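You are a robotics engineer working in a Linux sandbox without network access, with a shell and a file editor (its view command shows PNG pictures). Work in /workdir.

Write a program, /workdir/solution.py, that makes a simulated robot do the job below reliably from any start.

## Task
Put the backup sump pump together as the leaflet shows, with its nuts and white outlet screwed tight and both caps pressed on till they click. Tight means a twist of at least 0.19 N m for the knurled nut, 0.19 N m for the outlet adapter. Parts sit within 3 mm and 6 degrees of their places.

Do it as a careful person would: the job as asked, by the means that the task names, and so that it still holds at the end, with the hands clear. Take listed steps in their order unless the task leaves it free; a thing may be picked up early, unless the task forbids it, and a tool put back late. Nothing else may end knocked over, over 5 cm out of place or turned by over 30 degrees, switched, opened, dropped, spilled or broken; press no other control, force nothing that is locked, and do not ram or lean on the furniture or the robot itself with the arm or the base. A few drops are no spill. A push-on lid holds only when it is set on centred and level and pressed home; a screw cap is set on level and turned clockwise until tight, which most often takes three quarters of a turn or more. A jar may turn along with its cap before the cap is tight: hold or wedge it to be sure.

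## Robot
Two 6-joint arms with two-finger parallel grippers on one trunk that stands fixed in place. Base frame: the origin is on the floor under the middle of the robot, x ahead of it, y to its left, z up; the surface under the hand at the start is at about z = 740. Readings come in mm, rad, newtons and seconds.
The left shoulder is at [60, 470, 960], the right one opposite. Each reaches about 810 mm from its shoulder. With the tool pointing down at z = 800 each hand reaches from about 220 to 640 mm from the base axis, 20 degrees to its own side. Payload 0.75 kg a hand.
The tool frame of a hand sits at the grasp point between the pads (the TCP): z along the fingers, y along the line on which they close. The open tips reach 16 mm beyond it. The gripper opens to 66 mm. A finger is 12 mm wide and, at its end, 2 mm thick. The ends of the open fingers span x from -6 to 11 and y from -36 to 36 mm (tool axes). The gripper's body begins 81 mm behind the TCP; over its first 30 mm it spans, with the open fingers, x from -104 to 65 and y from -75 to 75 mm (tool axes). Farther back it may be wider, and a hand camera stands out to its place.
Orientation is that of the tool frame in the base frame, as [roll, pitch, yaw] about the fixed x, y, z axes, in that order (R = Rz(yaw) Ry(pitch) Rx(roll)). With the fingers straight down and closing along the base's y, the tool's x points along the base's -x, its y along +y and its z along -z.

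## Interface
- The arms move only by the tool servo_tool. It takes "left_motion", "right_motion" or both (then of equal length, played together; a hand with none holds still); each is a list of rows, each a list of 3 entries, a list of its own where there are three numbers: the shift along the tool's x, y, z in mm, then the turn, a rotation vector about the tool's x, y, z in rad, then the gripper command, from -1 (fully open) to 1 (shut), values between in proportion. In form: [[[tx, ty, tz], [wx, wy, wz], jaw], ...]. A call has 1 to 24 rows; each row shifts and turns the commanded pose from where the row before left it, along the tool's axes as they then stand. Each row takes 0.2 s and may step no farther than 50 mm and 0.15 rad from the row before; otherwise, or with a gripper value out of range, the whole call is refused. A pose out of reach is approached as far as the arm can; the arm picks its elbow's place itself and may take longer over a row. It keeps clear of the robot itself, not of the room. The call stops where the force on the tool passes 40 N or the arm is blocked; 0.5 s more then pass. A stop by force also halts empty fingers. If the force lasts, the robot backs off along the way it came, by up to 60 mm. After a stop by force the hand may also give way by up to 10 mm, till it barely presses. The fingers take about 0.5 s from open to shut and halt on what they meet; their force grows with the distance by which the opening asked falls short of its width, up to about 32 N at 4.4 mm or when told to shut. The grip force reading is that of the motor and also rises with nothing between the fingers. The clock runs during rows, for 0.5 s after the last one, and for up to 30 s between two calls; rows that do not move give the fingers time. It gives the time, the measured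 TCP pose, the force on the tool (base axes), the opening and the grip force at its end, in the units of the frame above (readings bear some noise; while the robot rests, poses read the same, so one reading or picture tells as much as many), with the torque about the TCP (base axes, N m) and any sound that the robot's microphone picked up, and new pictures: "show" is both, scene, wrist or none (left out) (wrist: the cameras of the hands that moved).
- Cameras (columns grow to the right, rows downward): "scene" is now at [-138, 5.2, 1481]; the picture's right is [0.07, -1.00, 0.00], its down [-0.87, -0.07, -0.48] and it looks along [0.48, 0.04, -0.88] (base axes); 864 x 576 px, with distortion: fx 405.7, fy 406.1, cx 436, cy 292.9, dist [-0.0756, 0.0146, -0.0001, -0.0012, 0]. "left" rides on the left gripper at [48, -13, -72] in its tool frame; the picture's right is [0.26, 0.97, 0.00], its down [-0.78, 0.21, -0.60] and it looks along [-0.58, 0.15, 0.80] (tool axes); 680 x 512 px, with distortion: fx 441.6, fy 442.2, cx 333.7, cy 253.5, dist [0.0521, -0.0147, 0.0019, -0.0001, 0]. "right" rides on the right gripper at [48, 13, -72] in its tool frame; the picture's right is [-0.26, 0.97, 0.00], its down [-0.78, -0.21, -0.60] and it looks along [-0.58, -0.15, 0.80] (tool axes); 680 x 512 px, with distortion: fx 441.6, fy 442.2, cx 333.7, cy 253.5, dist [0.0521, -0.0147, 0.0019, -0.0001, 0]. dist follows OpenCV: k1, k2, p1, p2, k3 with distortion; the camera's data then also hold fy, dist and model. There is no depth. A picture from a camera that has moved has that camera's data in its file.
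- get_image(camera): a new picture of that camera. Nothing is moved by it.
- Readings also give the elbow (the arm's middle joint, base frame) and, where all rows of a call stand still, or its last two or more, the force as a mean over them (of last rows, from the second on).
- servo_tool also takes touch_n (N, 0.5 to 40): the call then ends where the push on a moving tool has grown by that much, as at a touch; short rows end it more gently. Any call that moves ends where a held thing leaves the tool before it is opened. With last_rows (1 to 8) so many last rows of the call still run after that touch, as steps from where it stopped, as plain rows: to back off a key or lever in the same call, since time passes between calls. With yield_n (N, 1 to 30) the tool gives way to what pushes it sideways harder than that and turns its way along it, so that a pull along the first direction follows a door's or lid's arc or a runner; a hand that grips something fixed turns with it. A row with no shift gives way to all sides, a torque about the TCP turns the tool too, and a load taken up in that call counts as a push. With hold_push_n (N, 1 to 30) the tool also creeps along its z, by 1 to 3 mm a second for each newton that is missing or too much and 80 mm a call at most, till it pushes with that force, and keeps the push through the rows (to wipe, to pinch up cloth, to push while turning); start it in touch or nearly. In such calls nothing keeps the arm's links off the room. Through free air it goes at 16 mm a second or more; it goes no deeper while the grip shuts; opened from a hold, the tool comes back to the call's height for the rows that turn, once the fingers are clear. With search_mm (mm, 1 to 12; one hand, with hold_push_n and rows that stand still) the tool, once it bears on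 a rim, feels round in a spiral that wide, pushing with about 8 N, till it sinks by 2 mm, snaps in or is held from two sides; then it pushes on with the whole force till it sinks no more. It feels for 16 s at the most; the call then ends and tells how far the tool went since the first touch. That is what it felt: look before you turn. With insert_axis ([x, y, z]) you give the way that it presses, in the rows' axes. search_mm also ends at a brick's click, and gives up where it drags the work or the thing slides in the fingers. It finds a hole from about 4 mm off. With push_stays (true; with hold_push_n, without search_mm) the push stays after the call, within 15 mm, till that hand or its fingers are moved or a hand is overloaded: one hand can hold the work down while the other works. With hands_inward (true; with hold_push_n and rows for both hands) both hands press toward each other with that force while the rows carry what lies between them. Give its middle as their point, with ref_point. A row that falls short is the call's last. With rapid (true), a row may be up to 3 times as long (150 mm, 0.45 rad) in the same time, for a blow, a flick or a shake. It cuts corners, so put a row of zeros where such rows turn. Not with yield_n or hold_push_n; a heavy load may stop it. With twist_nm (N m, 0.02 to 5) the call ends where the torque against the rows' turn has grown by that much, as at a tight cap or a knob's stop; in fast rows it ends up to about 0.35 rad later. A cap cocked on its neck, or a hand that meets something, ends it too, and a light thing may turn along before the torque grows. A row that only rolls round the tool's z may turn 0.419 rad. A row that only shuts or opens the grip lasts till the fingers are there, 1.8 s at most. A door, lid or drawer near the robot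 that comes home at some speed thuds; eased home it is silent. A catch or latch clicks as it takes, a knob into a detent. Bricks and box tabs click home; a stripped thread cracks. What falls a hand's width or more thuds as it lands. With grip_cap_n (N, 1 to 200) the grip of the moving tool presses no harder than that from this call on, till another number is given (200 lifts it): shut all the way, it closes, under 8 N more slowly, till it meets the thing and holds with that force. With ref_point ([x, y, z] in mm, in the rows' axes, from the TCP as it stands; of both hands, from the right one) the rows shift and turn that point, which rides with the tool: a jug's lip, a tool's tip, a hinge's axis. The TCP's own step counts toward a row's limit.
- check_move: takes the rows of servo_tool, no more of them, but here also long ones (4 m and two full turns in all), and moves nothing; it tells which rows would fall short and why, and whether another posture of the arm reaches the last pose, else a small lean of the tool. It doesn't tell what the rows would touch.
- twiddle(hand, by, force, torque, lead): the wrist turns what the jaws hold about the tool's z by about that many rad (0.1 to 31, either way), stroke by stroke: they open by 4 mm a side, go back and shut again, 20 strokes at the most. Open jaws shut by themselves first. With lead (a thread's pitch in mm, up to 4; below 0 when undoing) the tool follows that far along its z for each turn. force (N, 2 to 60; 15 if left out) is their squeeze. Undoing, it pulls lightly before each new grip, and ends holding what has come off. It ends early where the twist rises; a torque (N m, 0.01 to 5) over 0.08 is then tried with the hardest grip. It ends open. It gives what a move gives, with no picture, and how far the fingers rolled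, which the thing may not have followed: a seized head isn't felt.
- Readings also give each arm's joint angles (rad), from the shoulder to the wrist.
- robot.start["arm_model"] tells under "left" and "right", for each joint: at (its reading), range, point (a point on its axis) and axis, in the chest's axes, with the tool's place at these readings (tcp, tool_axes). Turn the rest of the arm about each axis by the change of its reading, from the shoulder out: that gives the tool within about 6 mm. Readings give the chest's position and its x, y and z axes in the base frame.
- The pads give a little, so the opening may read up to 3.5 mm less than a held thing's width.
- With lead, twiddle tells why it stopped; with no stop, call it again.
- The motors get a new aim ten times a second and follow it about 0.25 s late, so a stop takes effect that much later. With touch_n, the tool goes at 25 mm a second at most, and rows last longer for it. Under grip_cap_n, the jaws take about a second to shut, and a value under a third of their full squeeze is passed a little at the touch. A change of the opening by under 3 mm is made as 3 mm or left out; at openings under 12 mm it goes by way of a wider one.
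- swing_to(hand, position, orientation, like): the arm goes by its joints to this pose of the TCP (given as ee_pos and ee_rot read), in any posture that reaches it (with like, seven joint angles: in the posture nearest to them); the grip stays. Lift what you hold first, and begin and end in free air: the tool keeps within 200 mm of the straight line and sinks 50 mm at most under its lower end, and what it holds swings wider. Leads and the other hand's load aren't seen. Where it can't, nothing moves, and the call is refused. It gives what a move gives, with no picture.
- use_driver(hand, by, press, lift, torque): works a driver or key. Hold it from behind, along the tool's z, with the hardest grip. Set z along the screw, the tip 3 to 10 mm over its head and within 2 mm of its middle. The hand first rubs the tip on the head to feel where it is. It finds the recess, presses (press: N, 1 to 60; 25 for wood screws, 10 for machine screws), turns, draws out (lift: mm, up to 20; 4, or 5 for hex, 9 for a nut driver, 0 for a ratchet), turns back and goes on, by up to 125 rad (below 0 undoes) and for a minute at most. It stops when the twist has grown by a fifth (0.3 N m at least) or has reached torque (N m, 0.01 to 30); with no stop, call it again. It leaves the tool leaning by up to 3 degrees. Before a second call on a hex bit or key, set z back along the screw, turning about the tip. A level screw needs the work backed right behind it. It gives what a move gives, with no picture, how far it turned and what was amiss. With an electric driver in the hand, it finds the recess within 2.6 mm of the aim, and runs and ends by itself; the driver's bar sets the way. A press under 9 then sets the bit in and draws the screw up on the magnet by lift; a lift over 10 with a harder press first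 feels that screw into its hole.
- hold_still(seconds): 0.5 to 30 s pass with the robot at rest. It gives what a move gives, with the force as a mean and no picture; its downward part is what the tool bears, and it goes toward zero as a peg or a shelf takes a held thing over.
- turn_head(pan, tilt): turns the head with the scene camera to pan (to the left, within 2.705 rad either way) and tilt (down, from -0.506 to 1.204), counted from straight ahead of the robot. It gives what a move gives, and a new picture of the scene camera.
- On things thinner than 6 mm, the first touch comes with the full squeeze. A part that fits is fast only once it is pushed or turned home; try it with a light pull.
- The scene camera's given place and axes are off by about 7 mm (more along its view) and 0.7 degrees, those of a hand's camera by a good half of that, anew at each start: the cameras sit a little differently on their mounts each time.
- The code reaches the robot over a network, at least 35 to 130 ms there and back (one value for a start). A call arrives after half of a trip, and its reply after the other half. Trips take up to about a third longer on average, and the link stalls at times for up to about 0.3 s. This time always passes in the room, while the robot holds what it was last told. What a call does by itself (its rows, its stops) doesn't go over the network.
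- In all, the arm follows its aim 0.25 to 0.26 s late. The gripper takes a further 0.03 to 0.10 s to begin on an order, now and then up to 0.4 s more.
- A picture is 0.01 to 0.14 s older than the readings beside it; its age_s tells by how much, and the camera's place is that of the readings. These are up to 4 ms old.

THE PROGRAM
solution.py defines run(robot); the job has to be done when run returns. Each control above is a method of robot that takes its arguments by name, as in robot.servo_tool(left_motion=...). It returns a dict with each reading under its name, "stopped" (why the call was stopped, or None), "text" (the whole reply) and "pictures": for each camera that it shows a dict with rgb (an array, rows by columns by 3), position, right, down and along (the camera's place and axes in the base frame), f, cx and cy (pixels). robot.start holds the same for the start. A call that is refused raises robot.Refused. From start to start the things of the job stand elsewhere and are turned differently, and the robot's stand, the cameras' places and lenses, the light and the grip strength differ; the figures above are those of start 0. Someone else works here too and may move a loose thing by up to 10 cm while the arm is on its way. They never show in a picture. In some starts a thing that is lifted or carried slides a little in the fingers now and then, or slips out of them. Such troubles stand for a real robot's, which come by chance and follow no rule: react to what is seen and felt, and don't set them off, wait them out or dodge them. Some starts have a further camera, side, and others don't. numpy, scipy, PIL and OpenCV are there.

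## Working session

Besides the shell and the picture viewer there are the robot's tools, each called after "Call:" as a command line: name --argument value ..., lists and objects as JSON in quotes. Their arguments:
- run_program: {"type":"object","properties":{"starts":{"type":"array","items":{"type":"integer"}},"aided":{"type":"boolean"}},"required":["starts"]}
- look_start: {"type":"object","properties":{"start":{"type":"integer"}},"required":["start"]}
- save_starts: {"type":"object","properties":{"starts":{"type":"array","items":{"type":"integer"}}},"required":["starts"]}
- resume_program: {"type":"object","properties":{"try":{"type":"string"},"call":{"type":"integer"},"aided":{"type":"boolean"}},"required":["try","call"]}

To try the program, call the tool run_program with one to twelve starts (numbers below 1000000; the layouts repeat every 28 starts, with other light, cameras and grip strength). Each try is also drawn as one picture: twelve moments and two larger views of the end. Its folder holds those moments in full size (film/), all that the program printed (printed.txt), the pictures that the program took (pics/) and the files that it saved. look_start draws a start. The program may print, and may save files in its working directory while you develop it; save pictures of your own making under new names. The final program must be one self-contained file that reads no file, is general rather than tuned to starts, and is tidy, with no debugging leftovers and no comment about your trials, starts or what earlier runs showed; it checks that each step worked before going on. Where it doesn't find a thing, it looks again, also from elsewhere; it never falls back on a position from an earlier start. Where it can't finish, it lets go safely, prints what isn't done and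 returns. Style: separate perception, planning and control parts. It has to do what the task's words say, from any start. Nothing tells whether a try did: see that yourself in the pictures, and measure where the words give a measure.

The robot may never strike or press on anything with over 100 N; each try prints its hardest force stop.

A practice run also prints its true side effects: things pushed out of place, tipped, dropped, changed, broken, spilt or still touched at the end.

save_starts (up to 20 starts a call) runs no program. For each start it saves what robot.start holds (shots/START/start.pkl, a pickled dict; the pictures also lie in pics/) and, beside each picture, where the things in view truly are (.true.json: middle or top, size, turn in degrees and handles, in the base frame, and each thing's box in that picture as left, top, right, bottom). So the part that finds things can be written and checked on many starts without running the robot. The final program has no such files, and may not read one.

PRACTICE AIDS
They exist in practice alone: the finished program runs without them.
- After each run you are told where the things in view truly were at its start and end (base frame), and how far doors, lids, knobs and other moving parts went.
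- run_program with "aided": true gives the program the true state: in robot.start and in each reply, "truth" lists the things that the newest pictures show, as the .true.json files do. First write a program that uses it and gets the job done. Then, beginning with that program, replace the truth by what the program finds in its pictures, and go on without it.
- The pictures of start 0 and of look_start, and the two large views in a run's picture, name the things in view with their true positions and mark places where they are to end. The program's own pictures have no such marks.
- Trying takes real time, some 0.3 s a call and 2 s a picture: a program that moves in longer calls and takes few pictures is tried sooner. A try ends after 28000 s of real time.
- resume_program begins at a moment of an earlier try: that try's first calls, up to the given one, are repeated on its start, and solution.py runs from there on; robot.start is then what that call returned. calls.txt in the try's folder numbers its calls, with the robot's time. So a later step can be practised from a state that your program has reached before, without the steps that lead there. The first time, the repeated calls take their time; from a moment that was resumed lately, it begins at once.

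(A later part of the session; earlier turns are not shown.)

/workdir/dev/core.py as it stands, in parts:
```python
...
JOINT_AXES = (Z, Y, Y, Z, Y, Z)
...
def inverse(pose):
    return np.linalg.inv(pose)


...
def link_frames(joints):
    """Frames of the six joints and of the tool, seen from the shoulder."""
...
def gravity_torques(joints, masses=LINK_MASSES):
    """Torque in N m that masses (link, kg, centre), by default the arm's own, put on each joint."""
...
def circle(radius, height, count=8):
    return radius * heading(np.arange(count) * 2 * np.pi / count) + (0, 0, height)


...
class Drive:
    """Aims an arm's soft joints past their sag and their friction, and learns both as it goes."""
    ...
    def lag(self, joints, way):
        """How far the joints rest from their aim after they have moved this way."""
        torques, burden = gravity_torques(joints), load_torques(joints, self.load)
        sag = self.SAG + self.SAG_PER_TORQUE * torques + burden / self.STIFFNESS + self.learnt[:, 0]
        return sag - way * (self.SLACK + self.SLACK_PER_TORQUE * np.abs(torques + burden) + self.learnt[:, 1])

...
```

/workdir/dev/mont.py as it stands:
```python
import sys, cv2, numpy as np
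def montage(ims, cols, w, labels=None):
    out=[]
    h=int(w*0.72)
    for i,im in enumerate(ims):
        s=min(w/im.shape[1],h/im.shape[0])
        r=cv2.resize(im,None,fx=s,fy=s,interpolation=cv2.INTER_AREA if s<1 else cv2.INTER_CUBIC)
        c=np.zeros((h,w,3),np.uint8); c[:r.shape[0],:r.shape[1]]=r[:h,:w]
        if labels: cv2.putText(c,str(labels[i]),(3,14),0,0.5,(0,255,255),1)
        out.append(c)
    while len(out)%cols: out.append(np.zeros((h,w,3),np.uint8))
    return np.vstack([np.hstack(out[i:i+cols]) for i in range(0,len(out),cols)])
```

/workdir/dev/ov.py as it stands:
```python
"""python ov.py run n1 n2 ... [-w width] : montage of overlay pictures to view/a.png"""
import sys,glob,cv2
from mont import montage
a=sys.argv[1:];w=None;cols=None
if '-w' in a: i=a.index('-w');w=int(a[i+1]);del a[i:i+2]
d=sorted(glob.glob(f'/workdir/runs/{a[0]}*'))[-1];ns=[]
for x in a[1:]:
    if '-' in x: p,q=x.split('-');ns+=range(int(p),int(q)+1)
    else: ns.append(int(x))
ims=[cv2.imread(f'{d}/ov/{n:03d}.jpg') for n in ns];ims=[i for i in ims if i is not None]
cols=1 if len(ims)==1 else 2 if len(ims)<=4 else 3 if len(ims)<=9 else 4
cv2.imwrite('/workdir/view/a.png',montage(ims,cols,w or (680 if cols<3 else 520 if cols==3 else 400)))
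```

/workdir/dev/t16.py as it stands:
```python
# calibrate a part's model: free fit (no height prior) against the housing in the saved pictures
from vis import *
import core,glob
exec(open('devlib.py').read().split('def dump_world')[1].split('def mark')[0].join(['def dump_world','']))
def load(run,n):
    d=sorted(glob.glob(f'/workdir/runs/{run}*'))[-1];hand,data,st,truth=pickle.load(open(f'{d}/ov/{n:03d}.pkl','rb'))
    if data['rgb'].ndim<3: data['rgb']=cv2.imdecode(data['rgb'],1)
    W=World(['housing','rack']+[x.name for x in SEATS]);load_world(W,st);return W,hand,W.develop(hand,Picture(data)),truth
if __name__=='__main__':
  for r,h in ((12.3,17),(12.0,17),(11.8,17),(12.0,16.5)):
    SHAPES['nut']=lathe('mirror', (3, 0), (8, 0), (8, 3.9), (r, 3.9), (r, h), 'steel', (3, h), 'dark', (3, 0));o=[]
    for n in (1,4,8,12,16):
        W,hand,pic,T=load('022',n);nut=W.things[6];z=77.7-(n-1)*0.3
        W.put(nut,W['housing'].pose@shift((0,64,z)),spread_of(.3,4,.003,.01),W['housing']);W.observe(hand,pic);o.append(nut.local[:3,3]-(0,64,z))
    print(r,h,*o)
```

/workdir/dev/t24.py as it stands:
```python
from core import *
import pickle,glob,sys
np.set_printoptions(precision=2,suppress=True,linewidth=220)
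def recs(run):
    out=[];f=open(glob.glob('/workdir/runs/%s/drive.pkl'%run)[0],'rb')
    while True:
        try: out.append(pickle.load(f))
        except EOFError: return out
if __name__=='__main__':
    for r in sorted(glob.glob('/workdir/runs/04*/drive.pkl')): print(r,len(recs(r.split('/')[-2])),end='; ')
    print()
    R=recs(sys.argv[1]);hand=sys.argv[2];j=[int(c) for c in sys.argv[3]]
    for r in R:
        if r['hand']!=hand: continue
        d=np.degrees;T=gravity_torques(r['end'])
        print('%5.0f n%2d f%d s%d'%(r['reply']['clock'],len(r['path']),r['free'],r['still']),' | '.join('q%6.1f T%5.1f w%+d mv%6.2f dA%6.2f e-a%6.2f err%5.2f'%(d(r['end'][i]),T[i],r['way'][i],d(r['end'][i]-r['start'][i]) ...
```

Call:
run_program --starts '[4,6,22,10]' --aided true

```text
start 4: the program ran to its end; ended at 1566 s after 678 calls; force stops 0; side effects: none; picture: runs/043_start4/film.png
truly, at the start (base frame, mm): pump housing middle [546.0, 133.0, 782.0], turned -91.0 degrees; impeller shaft middle [590.0, -95.0, 782.0], turned -90.0 degrees; impeller middle [361.0, 546.0, 766.0], turned -116.0 degrees; seal ring middle [379.0, 369.0, 755.0], turned -91.0 degrees; pump motor middle [544.0, 380.0, 776.0], turned -144.0 degrees; check poppet middle [508.0, -261.0, 759.0], turned -114.0 degrees; riser pipe middle [484.0, -323.0, 780.0], turned 91.0 degrees; float rod middle [590.0, -215.0, 811.0], turned -90.0 degrees; float bumper middle [419.0, -300.0, 747.0], turned 42.0 degrees; float middle [475.0, -139.0, 765.0], turned 33.0 degrees; knurled nut middle [521.0, -60.0, 748.0], turned 144.0 degrees; knurled nut middle [395.0, -102.0, 748.0], turned 51.0 degrees; knurled nut middle [340.0, -163.0, 748.0], turned 113.0 degrees; terminal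 cap middle [590.0, 579.0, 750.0], turned -77.0 degrees; outlet adapter middle [407.0, 109.0, 763.0], turned 17.0 degrees; float stop middle [448.0, -76.0, 749.0], turned -57.0 degrees
truly, at the end (base frame, mm): pump housing middle [478.0, 185.0, 782.0], turned -88.0 degrees; impeller shaft middle [478.0, 191.0, 784.0], turned 122.0 degrees; impeller middle [478.0, 192.0, 790.0], turned -140.0 degrees; seal ring middle [478.0, 192.0, 789.0], turned -74.0 degrees; pump motor middle [489.0, 191.0, 828.0], turned -89.0 degrees; check poppet middle [482.0, 74.0, 795.0], turned 1.0 degrees; riser pipe middle [482.0, 73.0, 855.0], turned -140.0 degrees; float rod middle [475.0, 307.0, 815.0], turned -96.0 degrees; float bumper middle [475.0, 307.0, 777.0], turned 1.0 degrees; float middle [475.0, 307.0, 809.0], turned 87.0 degrees; knurled nut middle [448.0, 135.0, 820.0], turned -144.0 degrees; knurled nut middle [542.0, 193.0, 820.0], turned 68.0 degrees; knurled nut middle [445.0, 246.0, 820.0], turned 50.0 degrees; terminal cap middle [479.0, 191.0, 864.0], turned -122.0 degrees; outlet adapter middle [482.0, 73.0, 814.0], turned -16.0 degrees; float stop middle [475.0, 307.0, 882.0], turned 12.0 degrees

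start 6: the program ran to its end; ended at 950 s after 375 calls; force stops 1, the hardest at 40 N; side effects: none; picture: runs/043_start6/film.png
truly, at the start (base frame, mm): pump housing middle [512.0, 75.0, 782.0], turned 96.0 degrees; impeller shaft middle [640.0, -95.0, 782.0], turned -90.0 degrees; impeller middle [557.0, 623.0, 766.0], turned -177.0 degrees; seal ring middle [393.0, 383.0, 750.0], turned -91.0 degrees; pump motor middle [600.0, 349.0, 776.0], turned 122.0 degrees; check poppet middle [698.0, -206.0, 759.0], turned 116.0 degrees; riser pipe middle [500.0, -316.0, 780.0], turned 110.0 degrees; float rod middle [640.0, -215.0, 811.0], turned -90.0 degrees; float bumper middle [384.0, -40.0, 747.0], turned -15.0 degrees; float middle [543.0, -239.0, 765.0], turned -44.0 degrees; knurled nut middle [387.0, -90.0, 748.0], turned 45.0 degrees; knurled nut middle [340.0, 54.0, 748.0], turned -118.0 degrees; knurled nut middle [410.0, 272.0, 748.0], turned 7.0 degrees; terminal cap middle [555.0, 517.0, 750.0], turned -24.0 degrees; outlet adapter middle [406.0, -198.0, 763.0], turned -123.0 degrees; float stop middle [337.0, -96.0, 749.0], turned -116.0 degrees
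truly, at the end (base frame, mm): pump housing middle [436.0, 129.0, 782.0], turned 92.0 degrees; impeller shaft middle [436.0, 123.0, 784.0], turned -12.0 degrees; impeller middle [437.0, 123.0, 796.0], turned 125.0 degrees; seal ring middle [437.0, 123.0, 789.0], turned -66.0 degrees; pump motor middle [427.0, 122.0, 829.0], turned 92.0 degrees; check poppet middle [698.0, -206.0, 759.0], turned 116.0 degrees; riser pipe middle [500.0, -316.0, 780.0], turned 110.0 degrees; float rod middle [640.0, -215.0, 811.0], turned -90.0 degrees; float bumper middle [384.0, -40.0, 747.0], turned -15.0 degrees; float middle [543.0, -239.0, 765.0], turned -44.0 degrees; knurled nut middle [396.0, -111.0, 753.0], turned 18.0 degrees; knurled nut middle [373.0, 121.0, 820.0], turned -122.0 degrees; knurled nut middle [470.0, 68.0, 821.0], turned 140.0 degrees; terminal cap middle [555.0, 517.0, 750.0], turned -24.0 degrees; outlet adapter middle [406.0, -198.0, 763.0], turned -123.0 degrees; float stop middle [337.0, -96.0, 749.0], turned -116.0 degrees
given up the nut is not seen where it should be

start 22: the program ran to its end; ended at 1768 s after 851 calls; force stops 4, the hardest at 40 N; side effects: none; picture: runs/043_start22/film.png
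truly, at the start (base frame, mm): pump housing middle [629.0, 100.0, 782.0], turned -93.0 degrees; impeller shaft middle [690.0, -95.0, 782.0], turned -90.0 degrees; impeller middle [486.0, 514.0, 766.0], turned -16.0 degrees; seal ring middle [475.0, 385.0, 755.0], turned -90.0 degrees; pump motor middle [656.0, 358.0, 776.0], turned 43.0 degrees; check poppet middle [730.0, -165.0, 759.0], turned -104.0 degrees; riser pipe middle [455.0, -262.0, 780.0], turned -33.0 degrees; float rod middle [690.0, -215.0, 811.0], turned -90.0 degrees; float bumper middle [599.0, -121.0, 747.0], turned -163.0 degrees; float middle [505.0, -167.0, 765.0], turned -19.0 degrees; knurled nut middle [502.0, 219.0, 748.0], turned -116.0 degrees; knurled nut middle [480.0, 288.0, 748.0], turned -46.0 degrees; knurled nut middle [464.0, 139.0, 748.0], turned 0.0 degrees; terminal cap middle [734.0, 532.0, 750.0], turned -95.0 degrees; outlet adapter middle [609.0, -314.0, 763.0], turned -144.0 degrees; float stop middle [404.0, -61.0, 749.0], turned 8.0 degrees
truly, at the end (base frame, mm): pump housing middle [440.0, 202.0, 782.0], turned -71.0 degrees; seal ring middle [437.0, 208.0, 789.0], turned -118.0 degrees; pump motor middle [448.0, 210.0, 828.0], turned -71.0 degrees; check poppet middle [730.0, -165.0, 759.0], turned -104.0 degrees; riser pipe middle [451.0, -259.0, 780.0], turned -26.0 degrees; float rod middle [630.0, -201.0, 758.0], turned -125.0 degrees; float bumper middle [599.0, -121.0, 747.0], turned -163.0 degrees; float middle [505.0, -167.0, 765.0], turned -19.0 degrees; knurled nut middle [389.0, 249.0, 820.0], turned -65.0 degrees; knurled nut middle [426.0, 145.0, 820.0], turned -87.0 degrees; knurled nut middle [498.0, 229.0, 820.0], turned -13.0 degrees; terminal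 cap middle [734.0, 532.0, 750.0], turned -95.0 degrees; outlet adapter middle [619.0, -310.0, 763.0], turned -144.0 degrees; float stop middle [404.0, -61.0, 749.0], turned 8.0 degrees
truly, parts that move: utility light switch turns from 0 (shut) to 50 (open) degrees: 50 at the start, 50 to 50 on the way, 50 at the end
given up the rod does not go in
Could not put a part down: the rod is not seen where it should be.

start 10: the program ran to its end; ended at 1690 s after 712 calls; force stops 1, the hardest at 40 N; side effects: none; picture: runs/043_start10/film.png
truly, at the start (base frame, mm): pump housing middle [579.0, 50.0, 782.0], turned -85.0 degrees; impeller shaft middle [640.0, -145.0, 782.0], turned -90.0 degrees; impeller middle [538.0, 575.0, 766.0], turned -128.0 degrees; seal ring middle [425.0, 335.0, 755.0], turned -90.0 degrees; pump motor middle [585.0, 333.0, 776.0], turned 68.0 degrees; check poppet middle [565.0, -376.0, 759.0], turned 73.0 degrees; riser pipe middle [416.0, -53.0, 780.0], turned 24.0 degrees; float rod middle [640.0, -265.0, 811.0], turned -90.0 degrees; float bumper middle [444.0, 176.0, 747.0], turned 111.0 degrees; float middle [500.0, -152.0, 765.0], turned 83.0 degrees; knurled nut middle [450.0, 255.0, 748.0], turned -4.0 degrees; knurled nut middle [389.0, 207.0, 748.0], turned -58.0 degrees; knurled nut middle [440.0, 25.0, 748.0], turned -71.0 degrees; terminal cap middle [781.0, 443.0, 750.0], turned 144.0 degrees; outlet adapter middle [382.0, -238.0, 763.0], turned -30.0 degrees; float stop middle [582.0, -133.0, 749.0], turned -27.0 degrees
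truly, at the end (base frame, mm): pump housing middle [418.0, 80.0, 782.0], turned -81.0 degrees; impeller shaft middle [417.0, 86.0, 784.0], turned -57.0 degrees; impeller middle [416.0, 86.0, 790.0], turned 174.0 degrees; seal ring middle [418.0, 86.0, 789.0], turned -121.0 degrees; pump motor middle [427.0, 87.0, 828.0], turned -81.0 degrees; check poppet middle [436.0, -30.0, 795.0], turned 43.0 degrees; riser pipe middle [436.0, -31.0, 855.0], turned 69.0 degrees; float rod middle [398.0, 199.0, 816.0], turned 1.0 degrees; float middle [399.0, 199.0, 809.0], turned 173.0 degrees; knurled nut middle [376.0, 135.0, 820.0], turned -9.0 degrees; knurled nut middle [394.0, 26.0, 820.0], turned -108.0 degrees; knurled nut middle [480.0, 96.0, 820.0], turned -66.0 degrees; terminal cap middle [781.0, 443.0, 750.0], turned 144.0 degrees; outlet adapter middle [436.0, -31.0, 814.0], turned 33.0 degrees; float stop middle [582.0, -133.0, 749.0], turned -27.0 degrees; utility light switch middle [600.0, -596.0, 1204.0], turned to 50.0 degrees (shut 0.0, open 50.0)
truly, parts that move: utility light switch turns from 0 (shut) to 50 (open) degrees: 50 at the start, 50 to 50 on the way, 50 at the end
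given up no way is found to bring the cap to its place
```

```bash
cd /workdir/dev; for r in 043_start4 043_start6 043_start10 043_start22; do echo $r; W=130 ./lg $r | grep -E 'SETBACK|GIVEN|  stop |REFUS|HEARD|lost|REGAIN|== end' | head -24; done; W=150 ./lg 043_start6 | sed -n '/===== impeller/,/===== ring/p' | grep -v -E 'pic|settle' | tail -32
```

```text
043_start4
1055.0 SETBACK the fingers lost the adapter while turning it
1072.5   REGAINED adapter
1082.2 SETBACK the fingers lost the adapter while turning it
1094.7   REGAINED adapter
1505.7   HEARD heard: snap
1554.1   HEARD heard: snap
1566.0 [real 1773] == end
043_start6
 180.4   stop stopped in row 8 (left hand): the force on the tool passed its limit at 40 N (the readings are from after the  F [-3
 322.0   REGAINED impeller
 374.1 SETBACK the ring is not home
 728.9   stop stopped in row 6 (left hand): the held thing left the tool; the commanded pose is now the measured one F [4.2, -8.3,
 729.7 SETBACK the nut is not in the hand
 832.8 SETBACK the nut is not seen where it should be
 856.4   REGAINED nut
 858.3 SETBACK the nut is not seen where it should be
 882.6   REGAINED nut
 884.3 SETBACK the nut is not seen where it should be
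 908.8   REGAINED nut
 910.6 SETBACK the nut is not seen where it should be
 934.9   REGAINED nut
 936.7 SETBACK the nut is not seen where it should be
 936.7 GIVEN UP the nut is not seen where it should be
 950.5 [real 801] == end
043_start10
 173.1 SETBACK the bumper is not seen where it should be
 182.8 lost bumper
 369.4   stop stopped in row 8 (right hand): the force on the tool passed its limit at 40 N (the readings are from after the F [1.
 569.1   REGAINED motor
 585.2 SETBACK the motor is not seen where it should be
 640.0   REGAINED motor
1392.2   REGAINED rod
1439.7   REGAINED bumper
1567.4 SETBACK no way is found to bring the cap to its place
1591.7 SETBACK no way is found to bring the cap to its place
1613.8 SETBACK no way is found to bring the cap to its place
1636.0 SETBACK no way is found to bring the cap to its place
1658.2 SETBACK no way is found to bring the cap to its place
1680.1 SETBACK no way is found to bring the cap to its place
1680.1 GIVEN UP no way is found to bring the cap to its place
1690.1 [real 1853] == end
043_start22
 207.9   REGAINED housing
 271.9   REGAINED housing
 329.6   stop stopped in row 4 (right hand): the force on the tool passed its limit at 40 N (the readings are from after the F [3.
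 332.8   stop stopped in row 4 (right hand): the force on the tool passed its limit at 40 N (the readings are from after the F [-1
 333.6 SETBACK the right arm was stopped on its way
 334.9   stop stopped in row 3 (right hand): the force on the tool passed its limit at 40 N (the readings are from after the F [4.
 337.9   stop stopped in row 4 (right hand): the force on the tool passed its limit at 40 N (the readings are from after the F [-1
 338.6 SETBACK the right arm was stopped on its way
 386.7   REGAINED shaft
1051.2   REGAINED nut
1120.9   REGAINED rod
1122.0   REGAINED rod
1124.5   REGAINED rod
1125.9   REGAINED rod
1155.9 SETBACK the rod does not go in
1255.8 SETBACK the rod does not go in
1312.9   REGAINED rod
1328.0   REGAINED rod
1329.3   REGAINED rod
1330.7   REGAINED rod
1333.0   REGAINED rod
1334.3   REGAINED rod
1335.6   REGAINED rod
1339.4   REGAINED rod
 270.2 [real 210] ===== impeller
 270.2 leg impeller left goal 0.01 goal [0.  1.5] lean 0.0
 297.1   shut impeller 22.8 27.9
 298.9   in hand [-0.5  0.1 -0.6  0.1 -0.1  0. ]
 310.4   at [-2.   1.5 71.3] tilt 0.48 [0. 0.]
 311.9   at [-0.3  0.4 61.5] tilt 0.54 [0. 0.]
 313.8   lowered [-2.2  0.4 54.2] tilt 0.33 [1.8, -2.2, 8.9]
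 313.8    TRUE impeller shaft in housing [-1.  -0.8  6. ] foot [746.0, 822.0] tilt 2 yaw -14.0
 313.8    TRUE impeller in housing [-2.1 -1.7 78. ] foot [818.0, 871.0] tilt 1 yaw 125.0
 316.9   lowered [-1.4 -0.1  1.8] tilt 1.73 [-0.9, 0.1, 11.4]
 316.9    TRUE impeller shaft in housing [-1.  -0.8  6. ] foot [746.0, 822.0] tilt 2 yaw -13.0
 316.9    TRUE impeller in housing [-2.1 -1.7 31. ] foot [769.0, 824.0] tilt 2 yaw 124.0
 318.4   press 4.0 F [5.4, -5.3, 9.9] tip [441.3 128.5 798.5] w 22.8 clicks 0
 319.6   press 8.0 F [-1.2, 0.2, 10.5] tip [441.3 128.4 798.5] w 22.8 clicks 0
 320.8   press 12.0 F [0.8, -0.1, 16.8] tip [441.3 128.4 798.4] w 22.8 clicks 0
 322.0   REGAINED impeller
 322.0   pressed 12 [-1.1 -0.3  1.2]
 324.8   rests [-0.3 -0.5  0.8] tilt 0.31
 324.8    TRUE impeller shaft in housing [0.  0.2 6. ] foot [746.0, 822.0] tilt 0 yaw -12.0
 324.8    TRUE impeller in housing [-0.  -0.8 30. ] foot [769.0, 822.0] tilt 1 yaw 124.0
 326.2 [real 258] CHECKPOINT fit impeller call 123 326.2_1193_-3841
 326.2 [real 258] ===== ring
```

```bash
cd /workdir/dev; W=120 ./lg 043_start6 | sed -n '/===== shaft/,/===== impeller/p' | grep -v -E 'pic|settle' | tail -12; cat > t31.py <<'E'
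from t16 import *
import sys
for n in range(int(sys.argv[2]),int(sys.argv[3])+1):
    W,hand,pic,T=load(sys.argv[1],n)
    print(n,hand,*[f"{nm} {(inverse(W['housing'].pose)@W[nm].pose)[:3,3].round(1)} sd {np.sqrt(np.diag(W.covariance)[W[nm].slot][:3]).round(1)}" for nm in sys.argv[4:] if W[nm].known])
E
./lg 043_start6 | grep -E '^ *(26[5-9]|31[0-9]|32[0-5])\.[0-9] +pic' | cut -c1-80
```

```text
 260.1   at [-1.5 -0.5 21.1] tilt 0.15 [0. 0.]
 264.1   lowered [-0.1  0.3  8.7] tilt 0.31 [-0.4, -0.2, 3.0]
 264.1    TRUE pump housing in housing [-0.  0.  0.] foot [740.0, 824.0] tilt 0 yaw 92.0
 264.1    TRUE impeller shaft in housing [ 0.   0.2 14. ] foot [754.0, 831.0] tilt 0 yaw -14.0
 265.6   lowered [0.  0.  0.2] tilt 0.89 [-9.7, -14.1, 4.6]
 265.6    TRUE pump housing in housing [-0.  0.  0.] foot [740.0, 824.0] tilt 0 yaw 92.0
 265.6    TRUE impeller shaft in housing [-0.  -0.8  6. ] foot [746.0, 822.0] tilt 1 yaw -14.0
 268.9   rests [ 0.   0.2 -0.5] tilt 0.47
 268.9    TRUE pump housing in housing [-0.  0.  0.] foot [740.0, 824.0] tilt 0 yaw 92.0
 268.9    TRUE impeller shaft in housing [-0.  -0.8  6. ] foot [746.0, 822.0] tilt 0 yaw -14.0
 270.2 [real 210] CHECKPOINT fit shaft call 101 270.2_3630_1206
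 270.2 [real 210] ===== impeller
 265.6     pic 47 right seen shaft nut housing | miss
 268.9     pic 48 right seen shaft nut housing | miss
 310.4     pic 54 left seen impeller rack housing | miss
 311.9     pic 55 left seen impeller rack housing | miss
 313.8     pic 56 left seen impeller rack housing | miss
 316.9     pic 57 left seen impeller shaft housing | miss
 322.0     pic 58 left seen shaft housing | miss
 324.8     pic 59 left seen rack impeller shaft housing | miss
```

```bash
cd /workdir/dev; OMP_NUM_THREADS=1 python t31.py 043_start6 54 61 shaft impeller; python ov.py 043_start6 56 57 58 59
```

```text
54 left shaft [0.  0.2 5.6] sd [0.2 0.4 2. ] impeller [-2.8 -1.4 95. ] sd [0.5 0.3 0.5]
55 left shaft [0.  0.2 5.6] sd [0.2 0.4 2. ] impeller [-0.7 -0.1 85.3] sd [0.5 0.3 0.4]
56 left shaft [0.  0.2 5.6] sd [0.2 0.4 2. ] impeller [-1.8 -2.2 77.8] sd [0.7 0.3 0.5]
57 left shaft [0.  0.2 5.6] sd [0.2 0.4 2. ] impeller [-1.5 -2.  29.7] sd [0.7 0.3 0.5]
58 left shaft [ 0.1  0.2 10.6] sd [0.2 0.4 0.3] impeller [-0.4 -1.1 29.7] sd [2.6 1.1 2.1]
59 left shaft [ 0.   0.2 10.3] sd [0.2 0.4 0.3] impeller [-0.3  0.1 28.3] sd [0.5 0.5 3. ]
60 left shaft [ 0.1  0.1 10.3] sd [0.2 0.3 0.3] impeller [ 0.2 -0.3 29. ] sd [0.3 0.2 0.5]
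61 left shaft [ 0.1  0.1 10.3] sd [0.2 0.3 0.3] impeller [ 0.2 -0.3 29. ] sd [0.3 0.2 0.5]
```

View /workdir/view/a.png

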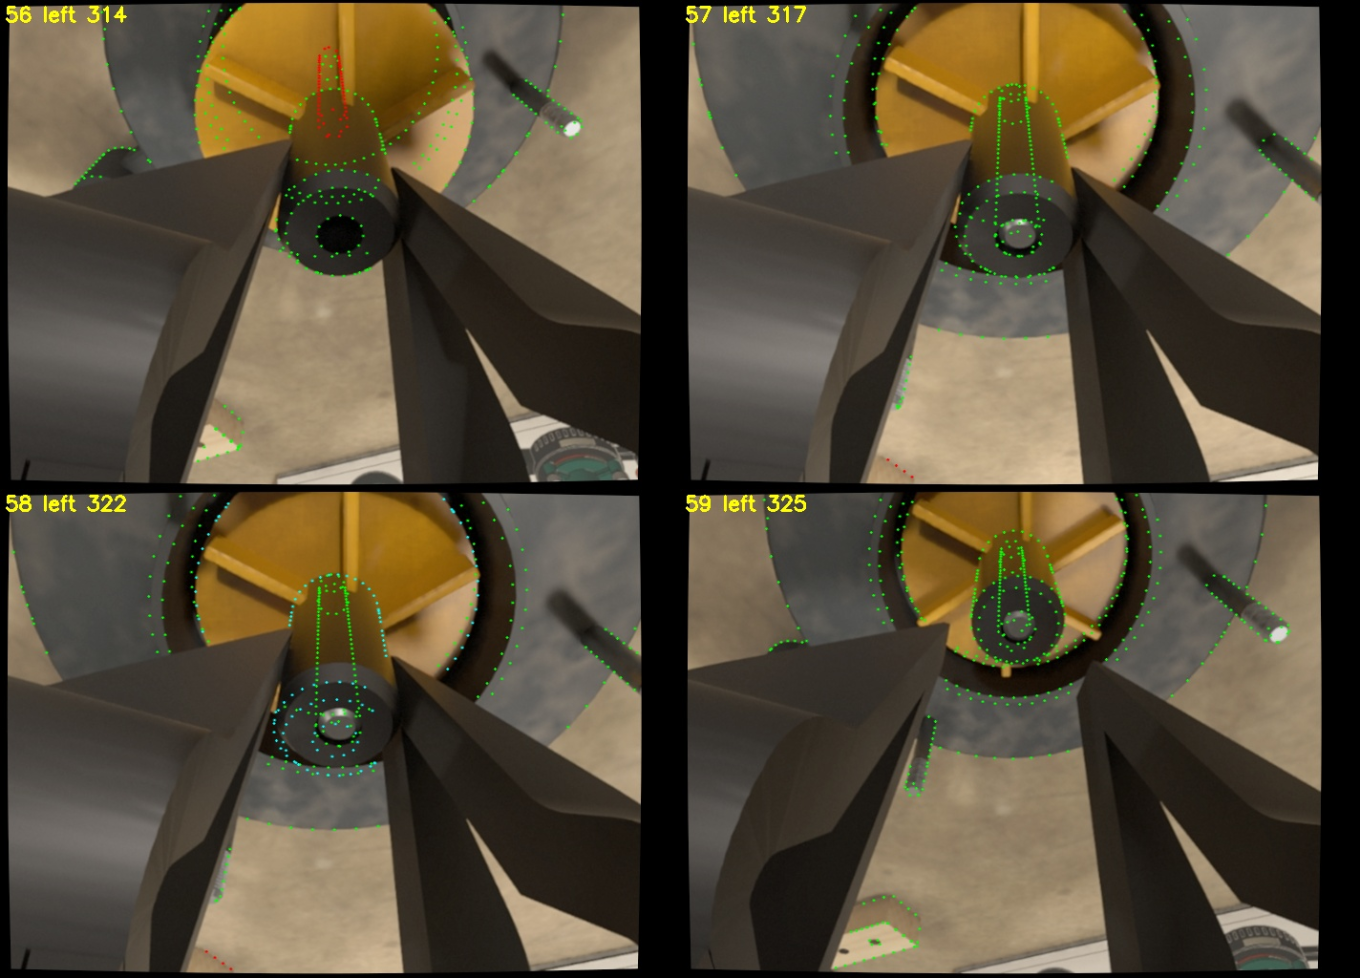

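```bash
cd /workdir/dev; W=125 ./lg 043_start22 | awk '$1>1065 && $1<1133' | grep -v -E 'settle|housing' | head -44
```

```text
1069.0   stroke h 0.0 angle 5.59 w 23.8 twist 0.22 lag 0.36 F [1.8, -0.8, 4.4] off [ 0.4 -0.  11.3]
1070.2   stroke h 0.0 angle 13.1 w 23.5 twist 0.16 lag 0.23 F [1.5, 0.3, 1.3] off [-0.8  0.6 11.4]
1071.1   stroke h 0.0 angle 18.38 w 23.4 twist 0.34 lag 0.46 F [1.9, -1.5, 4.2] off [-1.6  1.6 11.3]
1075.0 [real 1046] CHECKPOINT fasten nut call 461 1075.0_2312_-3701
1075.0 [real 1046] ===== poppet
1075.0 leg poppet left goal inf goal [1.7 3.2] lean 0.0
1075.0 leg poppet right goal 11.09 goal [1.7 3.2] lean 54.0
1075.0 leg rod right goal 6.34 goal [inf 4.6] lean 48.0
1094.0     pic 180 right seen rod | miss
1095.5     pic 181 right seen rod | miss
1097.5     pic 182 right seen rod | miss
1098.6   shut rod 6.9 33.1
1100.4     pic 183 right seen rod | miss
1100.4   in hand [ 1.  -0.2  0.4 -0.   0.2  0.2]
1105.8     pic 184 right seen rod | miss
1107.4     pic 185 right seen rod | miss
1107.4   at [ 1.4  0.2 33.6] tilt 0.35 [0. 0.]
1108.8     pic 186 right seen rod | miss
1108.8   at [-1.4  1.3 18.4] tilt 0.43 [0. 0.]
1113.1     pic 187 right seen rod | miss
1113.1   lowered [-0.  -1.4 18.3] tilt 0.13 [-11.8, -6.0, 5.3]
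1114.4     pic 188 right seen rod | miss
1114.4   at [-1.7  1.3 31. ] tilt 1.01 [0. 0.]
1115.7     pic 189 right seen rod | miss
1115.7   at [ 1.7 -0.8 26.9] tilt 0.39 [0. 0.]
1119.6     pic 190 right seen rod | miss
1119.6   lowered [-0.5 -3.4 18.4] tilt 0.3 [2.6, 1.5, 6.7]
1120.9   REGAINED rod
1120.9     pic 191 right seen | miss
1120.9   at [-1.1  2.4 29.3] tilt 1.43 [2. 0.]
1122.0   REGAINED rod
1122.0     pic 192 right seen | miss
1122.0   at [ 3.4 -0.6 29.4] tilt 0.59 [2. 0.]
1124.5   REGAINED rod
1124.5     pic 193 right seen | miss
1124.5   lowered [ 2.5 -1.4 17.4] tilt 0.32 [-9.7, -6.2, 7.9]
1125.9   REGAINED rod
1125.9     pic 194 right seen | miss
1125.9   at [ 0.3  1.  35.1] tilt 1.41 [-2.  0.]
1127.2     pic 195 right seen rod | miss
1127.2   at [-2.8  1.6 21.9] tilt 0.92 [-2.  0.]
1131.3     pic 196 right seen rod | miss
1131.3   lowered [-0.8 -1.8 18.9] tilt 0.37 [-2.4, -0.1, 8.5]
1132.6     pic 197 right seen rod | miss
```

```bash
cd /workdir/dev; python ov.py 043_start22 180 184 186 190 -w 560; python - <<'E'
import pickle,numpy as np
d=pickle.load(open('/workdir/shots/0/start.pkl','rb'))
for j in d['arm_model']['left']['joints'] if 'joints' in d['arm_model']['left'] else d['arm_model']['left']: print(j if isinstance(j,str) else j['range'],end=' ')
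E
```

```text
at range point axis slides tcp tool_axes 
```

View /workdir/view/a.png

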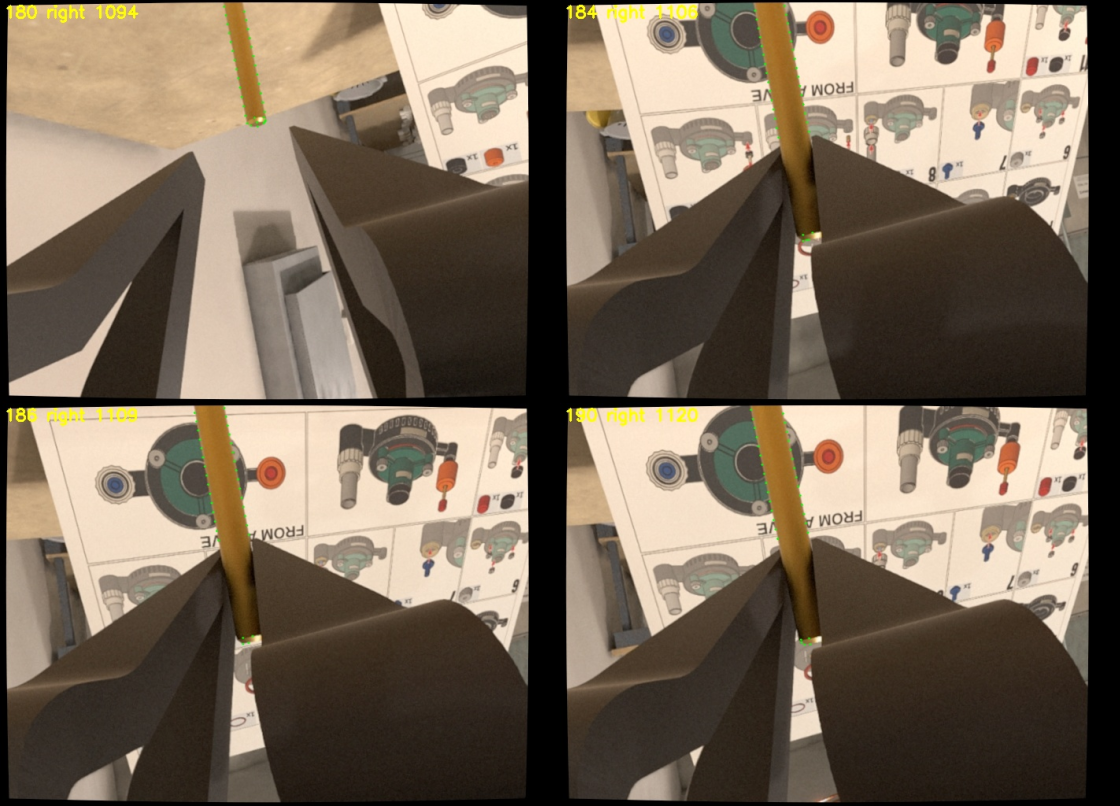

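```bash
cd /workdir/dev; python - <<'E'
import pickle,numpy as np
d=pickle.load(open('/workdir/shots/0/start.pkl','rb'));print(np.round(d['arm_model']['left']['range'],2).tolist())
from t24 import *
for run,a,b in (('043_start22',318,372),('043_start10',362,374)):
  for r in recs(run):
    if a<r['reply']['clock']<b and r['hand']=='right': print(run[-2:],r['reply']['clock'],r['done'],len(r['path']),'from',np.degrees(r['start']).round(),'to',np.degrees(r['path'][-1]).round(),'end',np.degrees(r['end']).round(),r['reply']['right_ft_force'])
E
W=150 ./lg 043_start4 | awk '$1>1036 && $1<1100' | grep -v -E 'settle|housing' | head -30
```

```text
[[-3.05, 3.05], [-1.82, 1.22], [0.0, 0.0], [0.03, 3.11], [-3.05, 3.05], [-1.83, 2.2], [-3.05, 3.05]]
22 322.5 True 43 from [ 28. -28. 120.  -0.  87.   0.] to [ 37.  46.  79. -75.  19.  95.] end [ 37.  45.  79. -75.  19.  95.] [-6.4, -4.0, 4.1]
22 324.3 True 4 from [ 37.  45.  79. -75.  19.  95.] to [ 36.  53.  68. -67.  19.  85.] end [ 36.  53.  69. -67.  19.  85.] [-7.6, -4.5, 4.1]
22 327.1 True 9 from [ 36.  53.  69. -67.  19.  85.] to [ 34.  68.  44. -44.  23.  60.] end [ 34.  68.  45. -45.  22.  61.] [-10.1, -7.8, 4.5]
22 330.3 False 5 from [ 34.  68.  45. -44.  22.  61.] to [ 34.  63.  47. -39.  24.  55.] end [ 34.  67.  46. -43.  22.  60.] [-2.3, 0.1, -0.5]
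22 333.6 False 29 from [ 34.  67.  46. -43.  22.  60.] to [55. 19. 84.  6. 44. -2.] end [ 34.  67.  47. -42.  22.  59.] [-0.8, -0.8, -0.9]
22 335.7 False 6 from [ 34.  67.  47. -42.  22.  59.] to [ 34.  60.  49. -34.  26.  51.] end [ 34.  66.  47. -39.  23.  57.] [-2.5, -2.6, -0.7]
22 338.6 False 55 from [ 34.  66.  47. -39.  23.  57.] to [ 27. -28. 121.   3.  88.   3.] end [ 34.  65.  48. -38.  23.  56.] [-2.5, -2.3, 0.4]
22 340.4 True 6 from [ 34.  65.  48. -38.  23.  56.] to [ 34.  59.  49. -31.  27.  48.] end [ 34.  59.  50. -31.  27.  49.] [8.1, 5.6, -6.1]
22 353.3 True 51 from [ 34.  59.  50. -31.  27.  49.] to [ 27. -28. 121.   3.  88.   3.] end [ 27. -28. 121.   3.  88.   3.] [5.0, 2.3, 1.5]
10 363.2 True 3 from [ 62.  50.  53. -15.  63.  84.] to [ 61.  54.  51. -15.  60.  84.] end [ 60.  54.  52. -15.  60.  84.] [-6.5, -11.9, 1.3]
10 365.5 True 6 from [ 60.  54.  52. -15.  60.  84.] to [ 60.  60.  48. -15.  58.  84.] end [ 60.  60.  47. -15.  58.  84.] [-8.6, -13.4, 2.0]
1037.5   at [-0.1 -0.7 15.6] tilt 0.21 [0. 0.]
1039.3   lowered [ 0.1 -0.   6.1] tilt 0.08 [3.4, -2.6, 7.7]
1042.5   rests [-0. -0.  7.] tilt 0.17
1042.5   strokes left 29 0.0
1055.0   stroke h 6.98 angle 139.96 w 0.0 twist 0.03 lag 0.05 F [8.8, -8.7, -2.7] off [ 0.6 -1.2 36.5]
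1055.0 SETBACK the fingers lost the adapter while turning it
1062.3 [real 1189] ===== adapter
1062.3   strokes left 29 0.0
1072.5   REGAINED adapter
1077.5   stroke h 6.41 angle 139.62 w 41.2 twist 0.04 lag 0.10 F [14.9, -12.9, 0.4] off [-0.4 -0.1 41.2]
1082.2   stroke h 5.56 angle 139.42 w 47.0 twist 0.01 lag 0.15 F [17.3, -14.5, -4.2] off [-0.4 -0.2 36.3]
1082.2 SETBACK the fingers lost the adapter while turning it
1084.9 [real 1215] ===== adapter
1084.9   strokes left 29 0.0
1094.7   REGAINED adapter
1099.8   stroke h 4.68 angle 139.53 w 41.2 twist 0.03 lag 0.13 F [16.6, -15.1, -3.0] off [-1.4  0.2 38.5]
```

```bash
cd /workdir/dev; W=130 ./lg 043_start4 | awk '$1>1041 && $1<1078' | grep -E 'pic|TRUE out' | cut -c1-120; python - <<'E'
from t24 import *
for r in recs('043_start4'):
    if 1045<r['reply']['clock']<1086 and r['hand']=='left': print(r['reply']['clock'],r['done'],len(r['path']),'to',np.degrees(r['path'][-1]).round(1),'err',np.degrees(r['end']-r['path'][-1]).round(1),r['way'].astype(int),r['reply']['left_gripper_width'],r['reply']['left_finger_force'])
E
```

```text
1042.5     pic 173 left seen stop poppet rack housing adapter | miss
1042.5    TRUE outlet adapter in housing [118.1   0.1  57. ] foot [797.0, 844.0] tilt 0 yaw -26.0
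1049.1     pic 174 left seen nut motor poppet nut housing adapter | miss
1051.7     pic 175 left seen nut motor poppet nut housing adapter | miss
1072.5     pic 176 left seen nut motor nut poppet housing | miss
1074.7     pic 177 left seen nut motor poppet nut housing adapter | miss
1049.1 True 23 to [-42.2  54.   39.   -2.5  86.8 -72.7] err [-0.1  1.4 -3.2  0.2  1.1 -0.3] [ 1  1 -1 -1  1 -1] 51.8 0.0
1051.7 True 6 to [-42.4  54.9  43.1  -2.3  81.7 -72.8] err [ 0.  -1.2 -1.4 -0.   0.5 -0.2] [ 1 -1  1 -1 -1  1] 52.1 1.6
1055.0 True 7 to [-42.5  54.7  43.4  -2.5  81.3  67.1] err [-0.2  1.  -0.6  0.1  0.2 -0.3] [-1 -1  1 -1 -1  1] 0.0 24.5
1062.3 True 6 to [-42.6  54.2  34.1  -2.4  91.7  67.2] err [-0.2  1.4 -3.8  0.   1.4 -0.1] [-1 -1 -1 -1  1  1] 10.1 0.0
1072.5 True 42 to [-42.3  54.   40.3  -2.4  85.4 -72.8] err [-0.1  1.  -1.   0.1  0.1 -0.4] [ 1 -1  1 -1 -1 -1] 50.7 0.0
1074.7 True 4 to [-42.3  54.9  43.1  -2.4  81.7 -72.7] err [-0.   0.1  0.1 -0.1 -0.3 -0.2] [ 1 -1  1 -1 -1  1] 50.7 0.0
1077.5 True 7 to [-42.5  54.8  43.3  -2.5  81.4  67. ] err [ 0.  -0.   0.5  0.1 -0.4 -0.5] [-1 -1  1 -1 -1  1] 41.2 32.1
1079.8 True 7 to [-42.3  55.   43.1  -2.4  81.5 -72.8] err [-0.   0.5  0.   0.1 -0.3 -0.2] [ 1 -1  1 -1 -1 -1] 51.2 0.1
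1082.2 True 7 to [-42.5  55.   43.   -2.4  81.6  66.9] err [-0.1  0.5  0.3  0.2 -0.6 -0.7] [-1 -1  1 -1 -1  1] 47.0 31.3
1084.9 True 6 to [-42.8  53.8  35.   -2.3  91.3  66.9] err [-0.1  1.  -2.6  0.   0.5 -0. ] [-1 -1 -1 -1  1  1] 57.1 0.0
```

```bash
cd /workdir/dev; cat > t32.py <<'E'
from t24 import *
d=np.degrees
def rows(run,hand):
    out=[]
    for r in recs(run):
        if r['hand']!=hand: continue
        if not r['done']: break
        if not r['free'] or r['load']: continue
        q=r['end'];fr=link_frames(q);tcp=fr[6][:3,3]
        J=np.array([np.r_[np.cross(f[:3,a],tcp-f[:3,3])/1000,f[:3,a]] for f,a in zip(fr,JOINT_AXES)])
        tau=J@np.r_[r['reply'][hand+'_ft_force'],r['reply'][hand+'_moment']]
        out.append((q,r['aim'],tau,r['way'],r['reply']['clock']))
    return [np.array(x) for x in zip(*out)]
if __name__=='__main__':
  for run,hand in (('043_start4','left'),('043_start4','right'),('043_start22','right'),('043_start10','left')):
    q,aim,tau,way,t=rows(run,hand);T=gravity_torques(q);e=d(q-aim);print(run,hand,len(q))
    for j in range(6):
        A=np.c_[np.ones(len(q)),T[:,j],d(tau[:,j]/Drive.STIFFNESS[j])];c=np.linalg.lstsq(A,e[:,j],rcond=None)[0];res=e[:,j]-A@c
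        B=np.c_[np.ones(len(q)),T[:,j],way[:,j]];rb=e[:,j]-B@np.linalg.lstsq(B,e[:,j],rcond=None)[0]
        print(' ',j,c,'sd with force %.2f  with way %.2f'%(res.std(),rb.std()),'far:',res[np.argsort(q[:,2])[:6]])
E
OMP_NUM_THREADS=1 python t32.py
```

```text
043_start4 left 279
  0 [-0.18  0.    0.1 ] sd with force 0.31  with way 0.24 far: [ 0.12  0.18 -0.   -0.04 -0.13 -0.17]
  1 [-0.44  0.29  1.31] sd with force 1.04  with way 0.59 far: [1.77 2.27 1.14 1.44 2.89 0.09]
  2 [ 3.61 -1.31  0.8 ] sd with force 1.22  with way 1.24 far: [-4.91 -4.19 -3.24 -2.12 -2.59 -2.98]
  3 [-0.09  0.91  0.02] sd with force 0.24  with way 0.22 far: [-0.06 -0.04  0.05  0.02  0.01  0.09]
  4 [ 0.96  0.43 -0.07] sd with force 0.77  with way 0.76 far: [2.76 2.17 1.9  1.25 1.55 1.71]
  5 [0.11 0.   0.13] sd with force 0.49  with way 0.41 far: [-0.17 -0.33  0.12 -0.09 -0.11 -0.65]
043_start4 right 68
  0 [0.12 0.   0.01] sd with force 0.18  with way 0.14 far: [-0.19 -0.18  0.06  0.01 -0.03  0.01]
  1 [0.59 0.09 1.67] sd with force 0.70  with way 0.18 far: [-1.35 -0.94 -0.23  1.47 -0.29  1.24]
  2 [ 0.45 -0.06  0.77] sd with force 0.36  with way 0.32 far: [-0.15 -0.56 -0.24 -0.13 -0.58  0.03]
  3 [-0.02  0.65 -0.02] sd with force 0.22  with way 0.20 far: [-0.17  0.07 -0.09 -0.36 -0.08 -0.12]
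  4 [0.08 0.54 0.01] sd with force 0.33  with way 0.26 far: [-0.41  0.12 -0.02  0.29  0.35  0.18]
  5 [ 0.12  0.   -0.18] sd with force 0.28  with way 0.23 far: [ 0.05 -0.03 -0.08  0.29  0.16  0.04]
043_start22 right 10
  0 [ 0.1   0.   -0.06] sd with force 0.17  with way 0.15 far: [ 0.01 -0.08  0.15  0.06 -0.04  0.1 ]
  1 [ 1.08 -0.03  1.79] sd with force 0.42  with way 0.25 far: [-0.37  0.04 -0.28  0.53 -0.05 -0.62]
  2 [-8.62  2.17  0.95] sd with force 0.37  with way 0.35 far: [ 0.44 -0.37 -0.54  0.2   0.51 -0.37]
  3 [-0.11 -0.41  0.52] sd with force 0.22  with way 0.29 far: [-0.41 -0.02 -0.11  0.35  0.27  0.11]
  4 [ 0.13 -0.58 -0.08] sd with force 0.24  with way 0.24 far: [-0.33  0.18  0.36 -0.34 -0.39  0.09]
  5 [ 0.09  0.   -0.81] sd with force 0.41  with way 0.39 far: [ 0.67  0.6  -0.06 -0.48 -0.35 -0.1 ]
043_start10 left 248
  0 [-0.31  0.   -0.  ] sd with force 0.26  with way 0.24 far: [ 0.09 -0.14 -0.23 -0.02 -0.37 -0.06]
  1 [ 1.11 -0.01  1.51] sd with force 0.79  with way 0.46 far: [-0.98  0.87  0.88 -0.49 -0.02  1.15]
  2 [-4.2   1.41  0.46] sd with force 0.70  with way 0.67 far: [-0.34 -0.03 -0.23  1.81 -0.24  0.04]
  3 [-0.   -0.74  0.02] sd with force 0.19  with way 0.17 far: [-0.05  0.03 -0.04 -0.01  0.14 -0.04]
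  4 [-0.89 -0.91  0.01] sd with force 0.64  with way 0.60 far: [ 0.34 -0.64 -0.36 -1.18 -0.28  0.19]
  5 [0.15 0.   0.49] sd with force 0.48  with way 0.42 far: [ 0.44 -0.25 -0.3  -0.04 -0.35  0.23]
```

```bash
cd /workdir/dev; cat > t33.py <<'E'
from t24 import *
d=np.degrees
im=np.full((900,1100,3),255,np.uint8)
for k,(run,hand) in enumerate((('043_start4','left'),('043_start10','left'),('043_start22','left'))):
    D=Drive();P=[]
    for r in recs(run):
        if r['hand']==hand and r['free'] and not r['load'] and r['done']:
            a=link_frames(r['end']-D.lag(r['end'],r['way']))[6];b=link_frames(r['aim'])[6]
            P.append(np.r_[r['reply']['clock'],a[:3,3]-b[:3,3],d(Rotation.from_matrix(a[:3,:3]@b[:3,:3].T).as_rotvec())*5])
    P=np.array(P);y0=150+300*k
    for v in(-10,0,10): cv2.line(im,(0,y0+8*v),(1100,y0+8*v),(200,200,200))
    cv2.putText(im,run+' xyz=rgb, rot=cmy(0.2deg/mm), lines at 10mm',(3,y0-120),0,.5,(0,0,0))
    for j,c in enumerate(((0,0,255),(0,160,0),(255,0,0),(200,200,0),(255,0,255),(0,200,255))):
        for p in P: cv2.circle(im,(int(p[0]*.62),int(y0-8*p[1+j])),2 if j<3 else 1,c,-1)
cv2.imwrite('/workdir/view/a.png',im)
E
OMP_NUM_THREADS=1 python t33.py
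```

```text
(no output)
```

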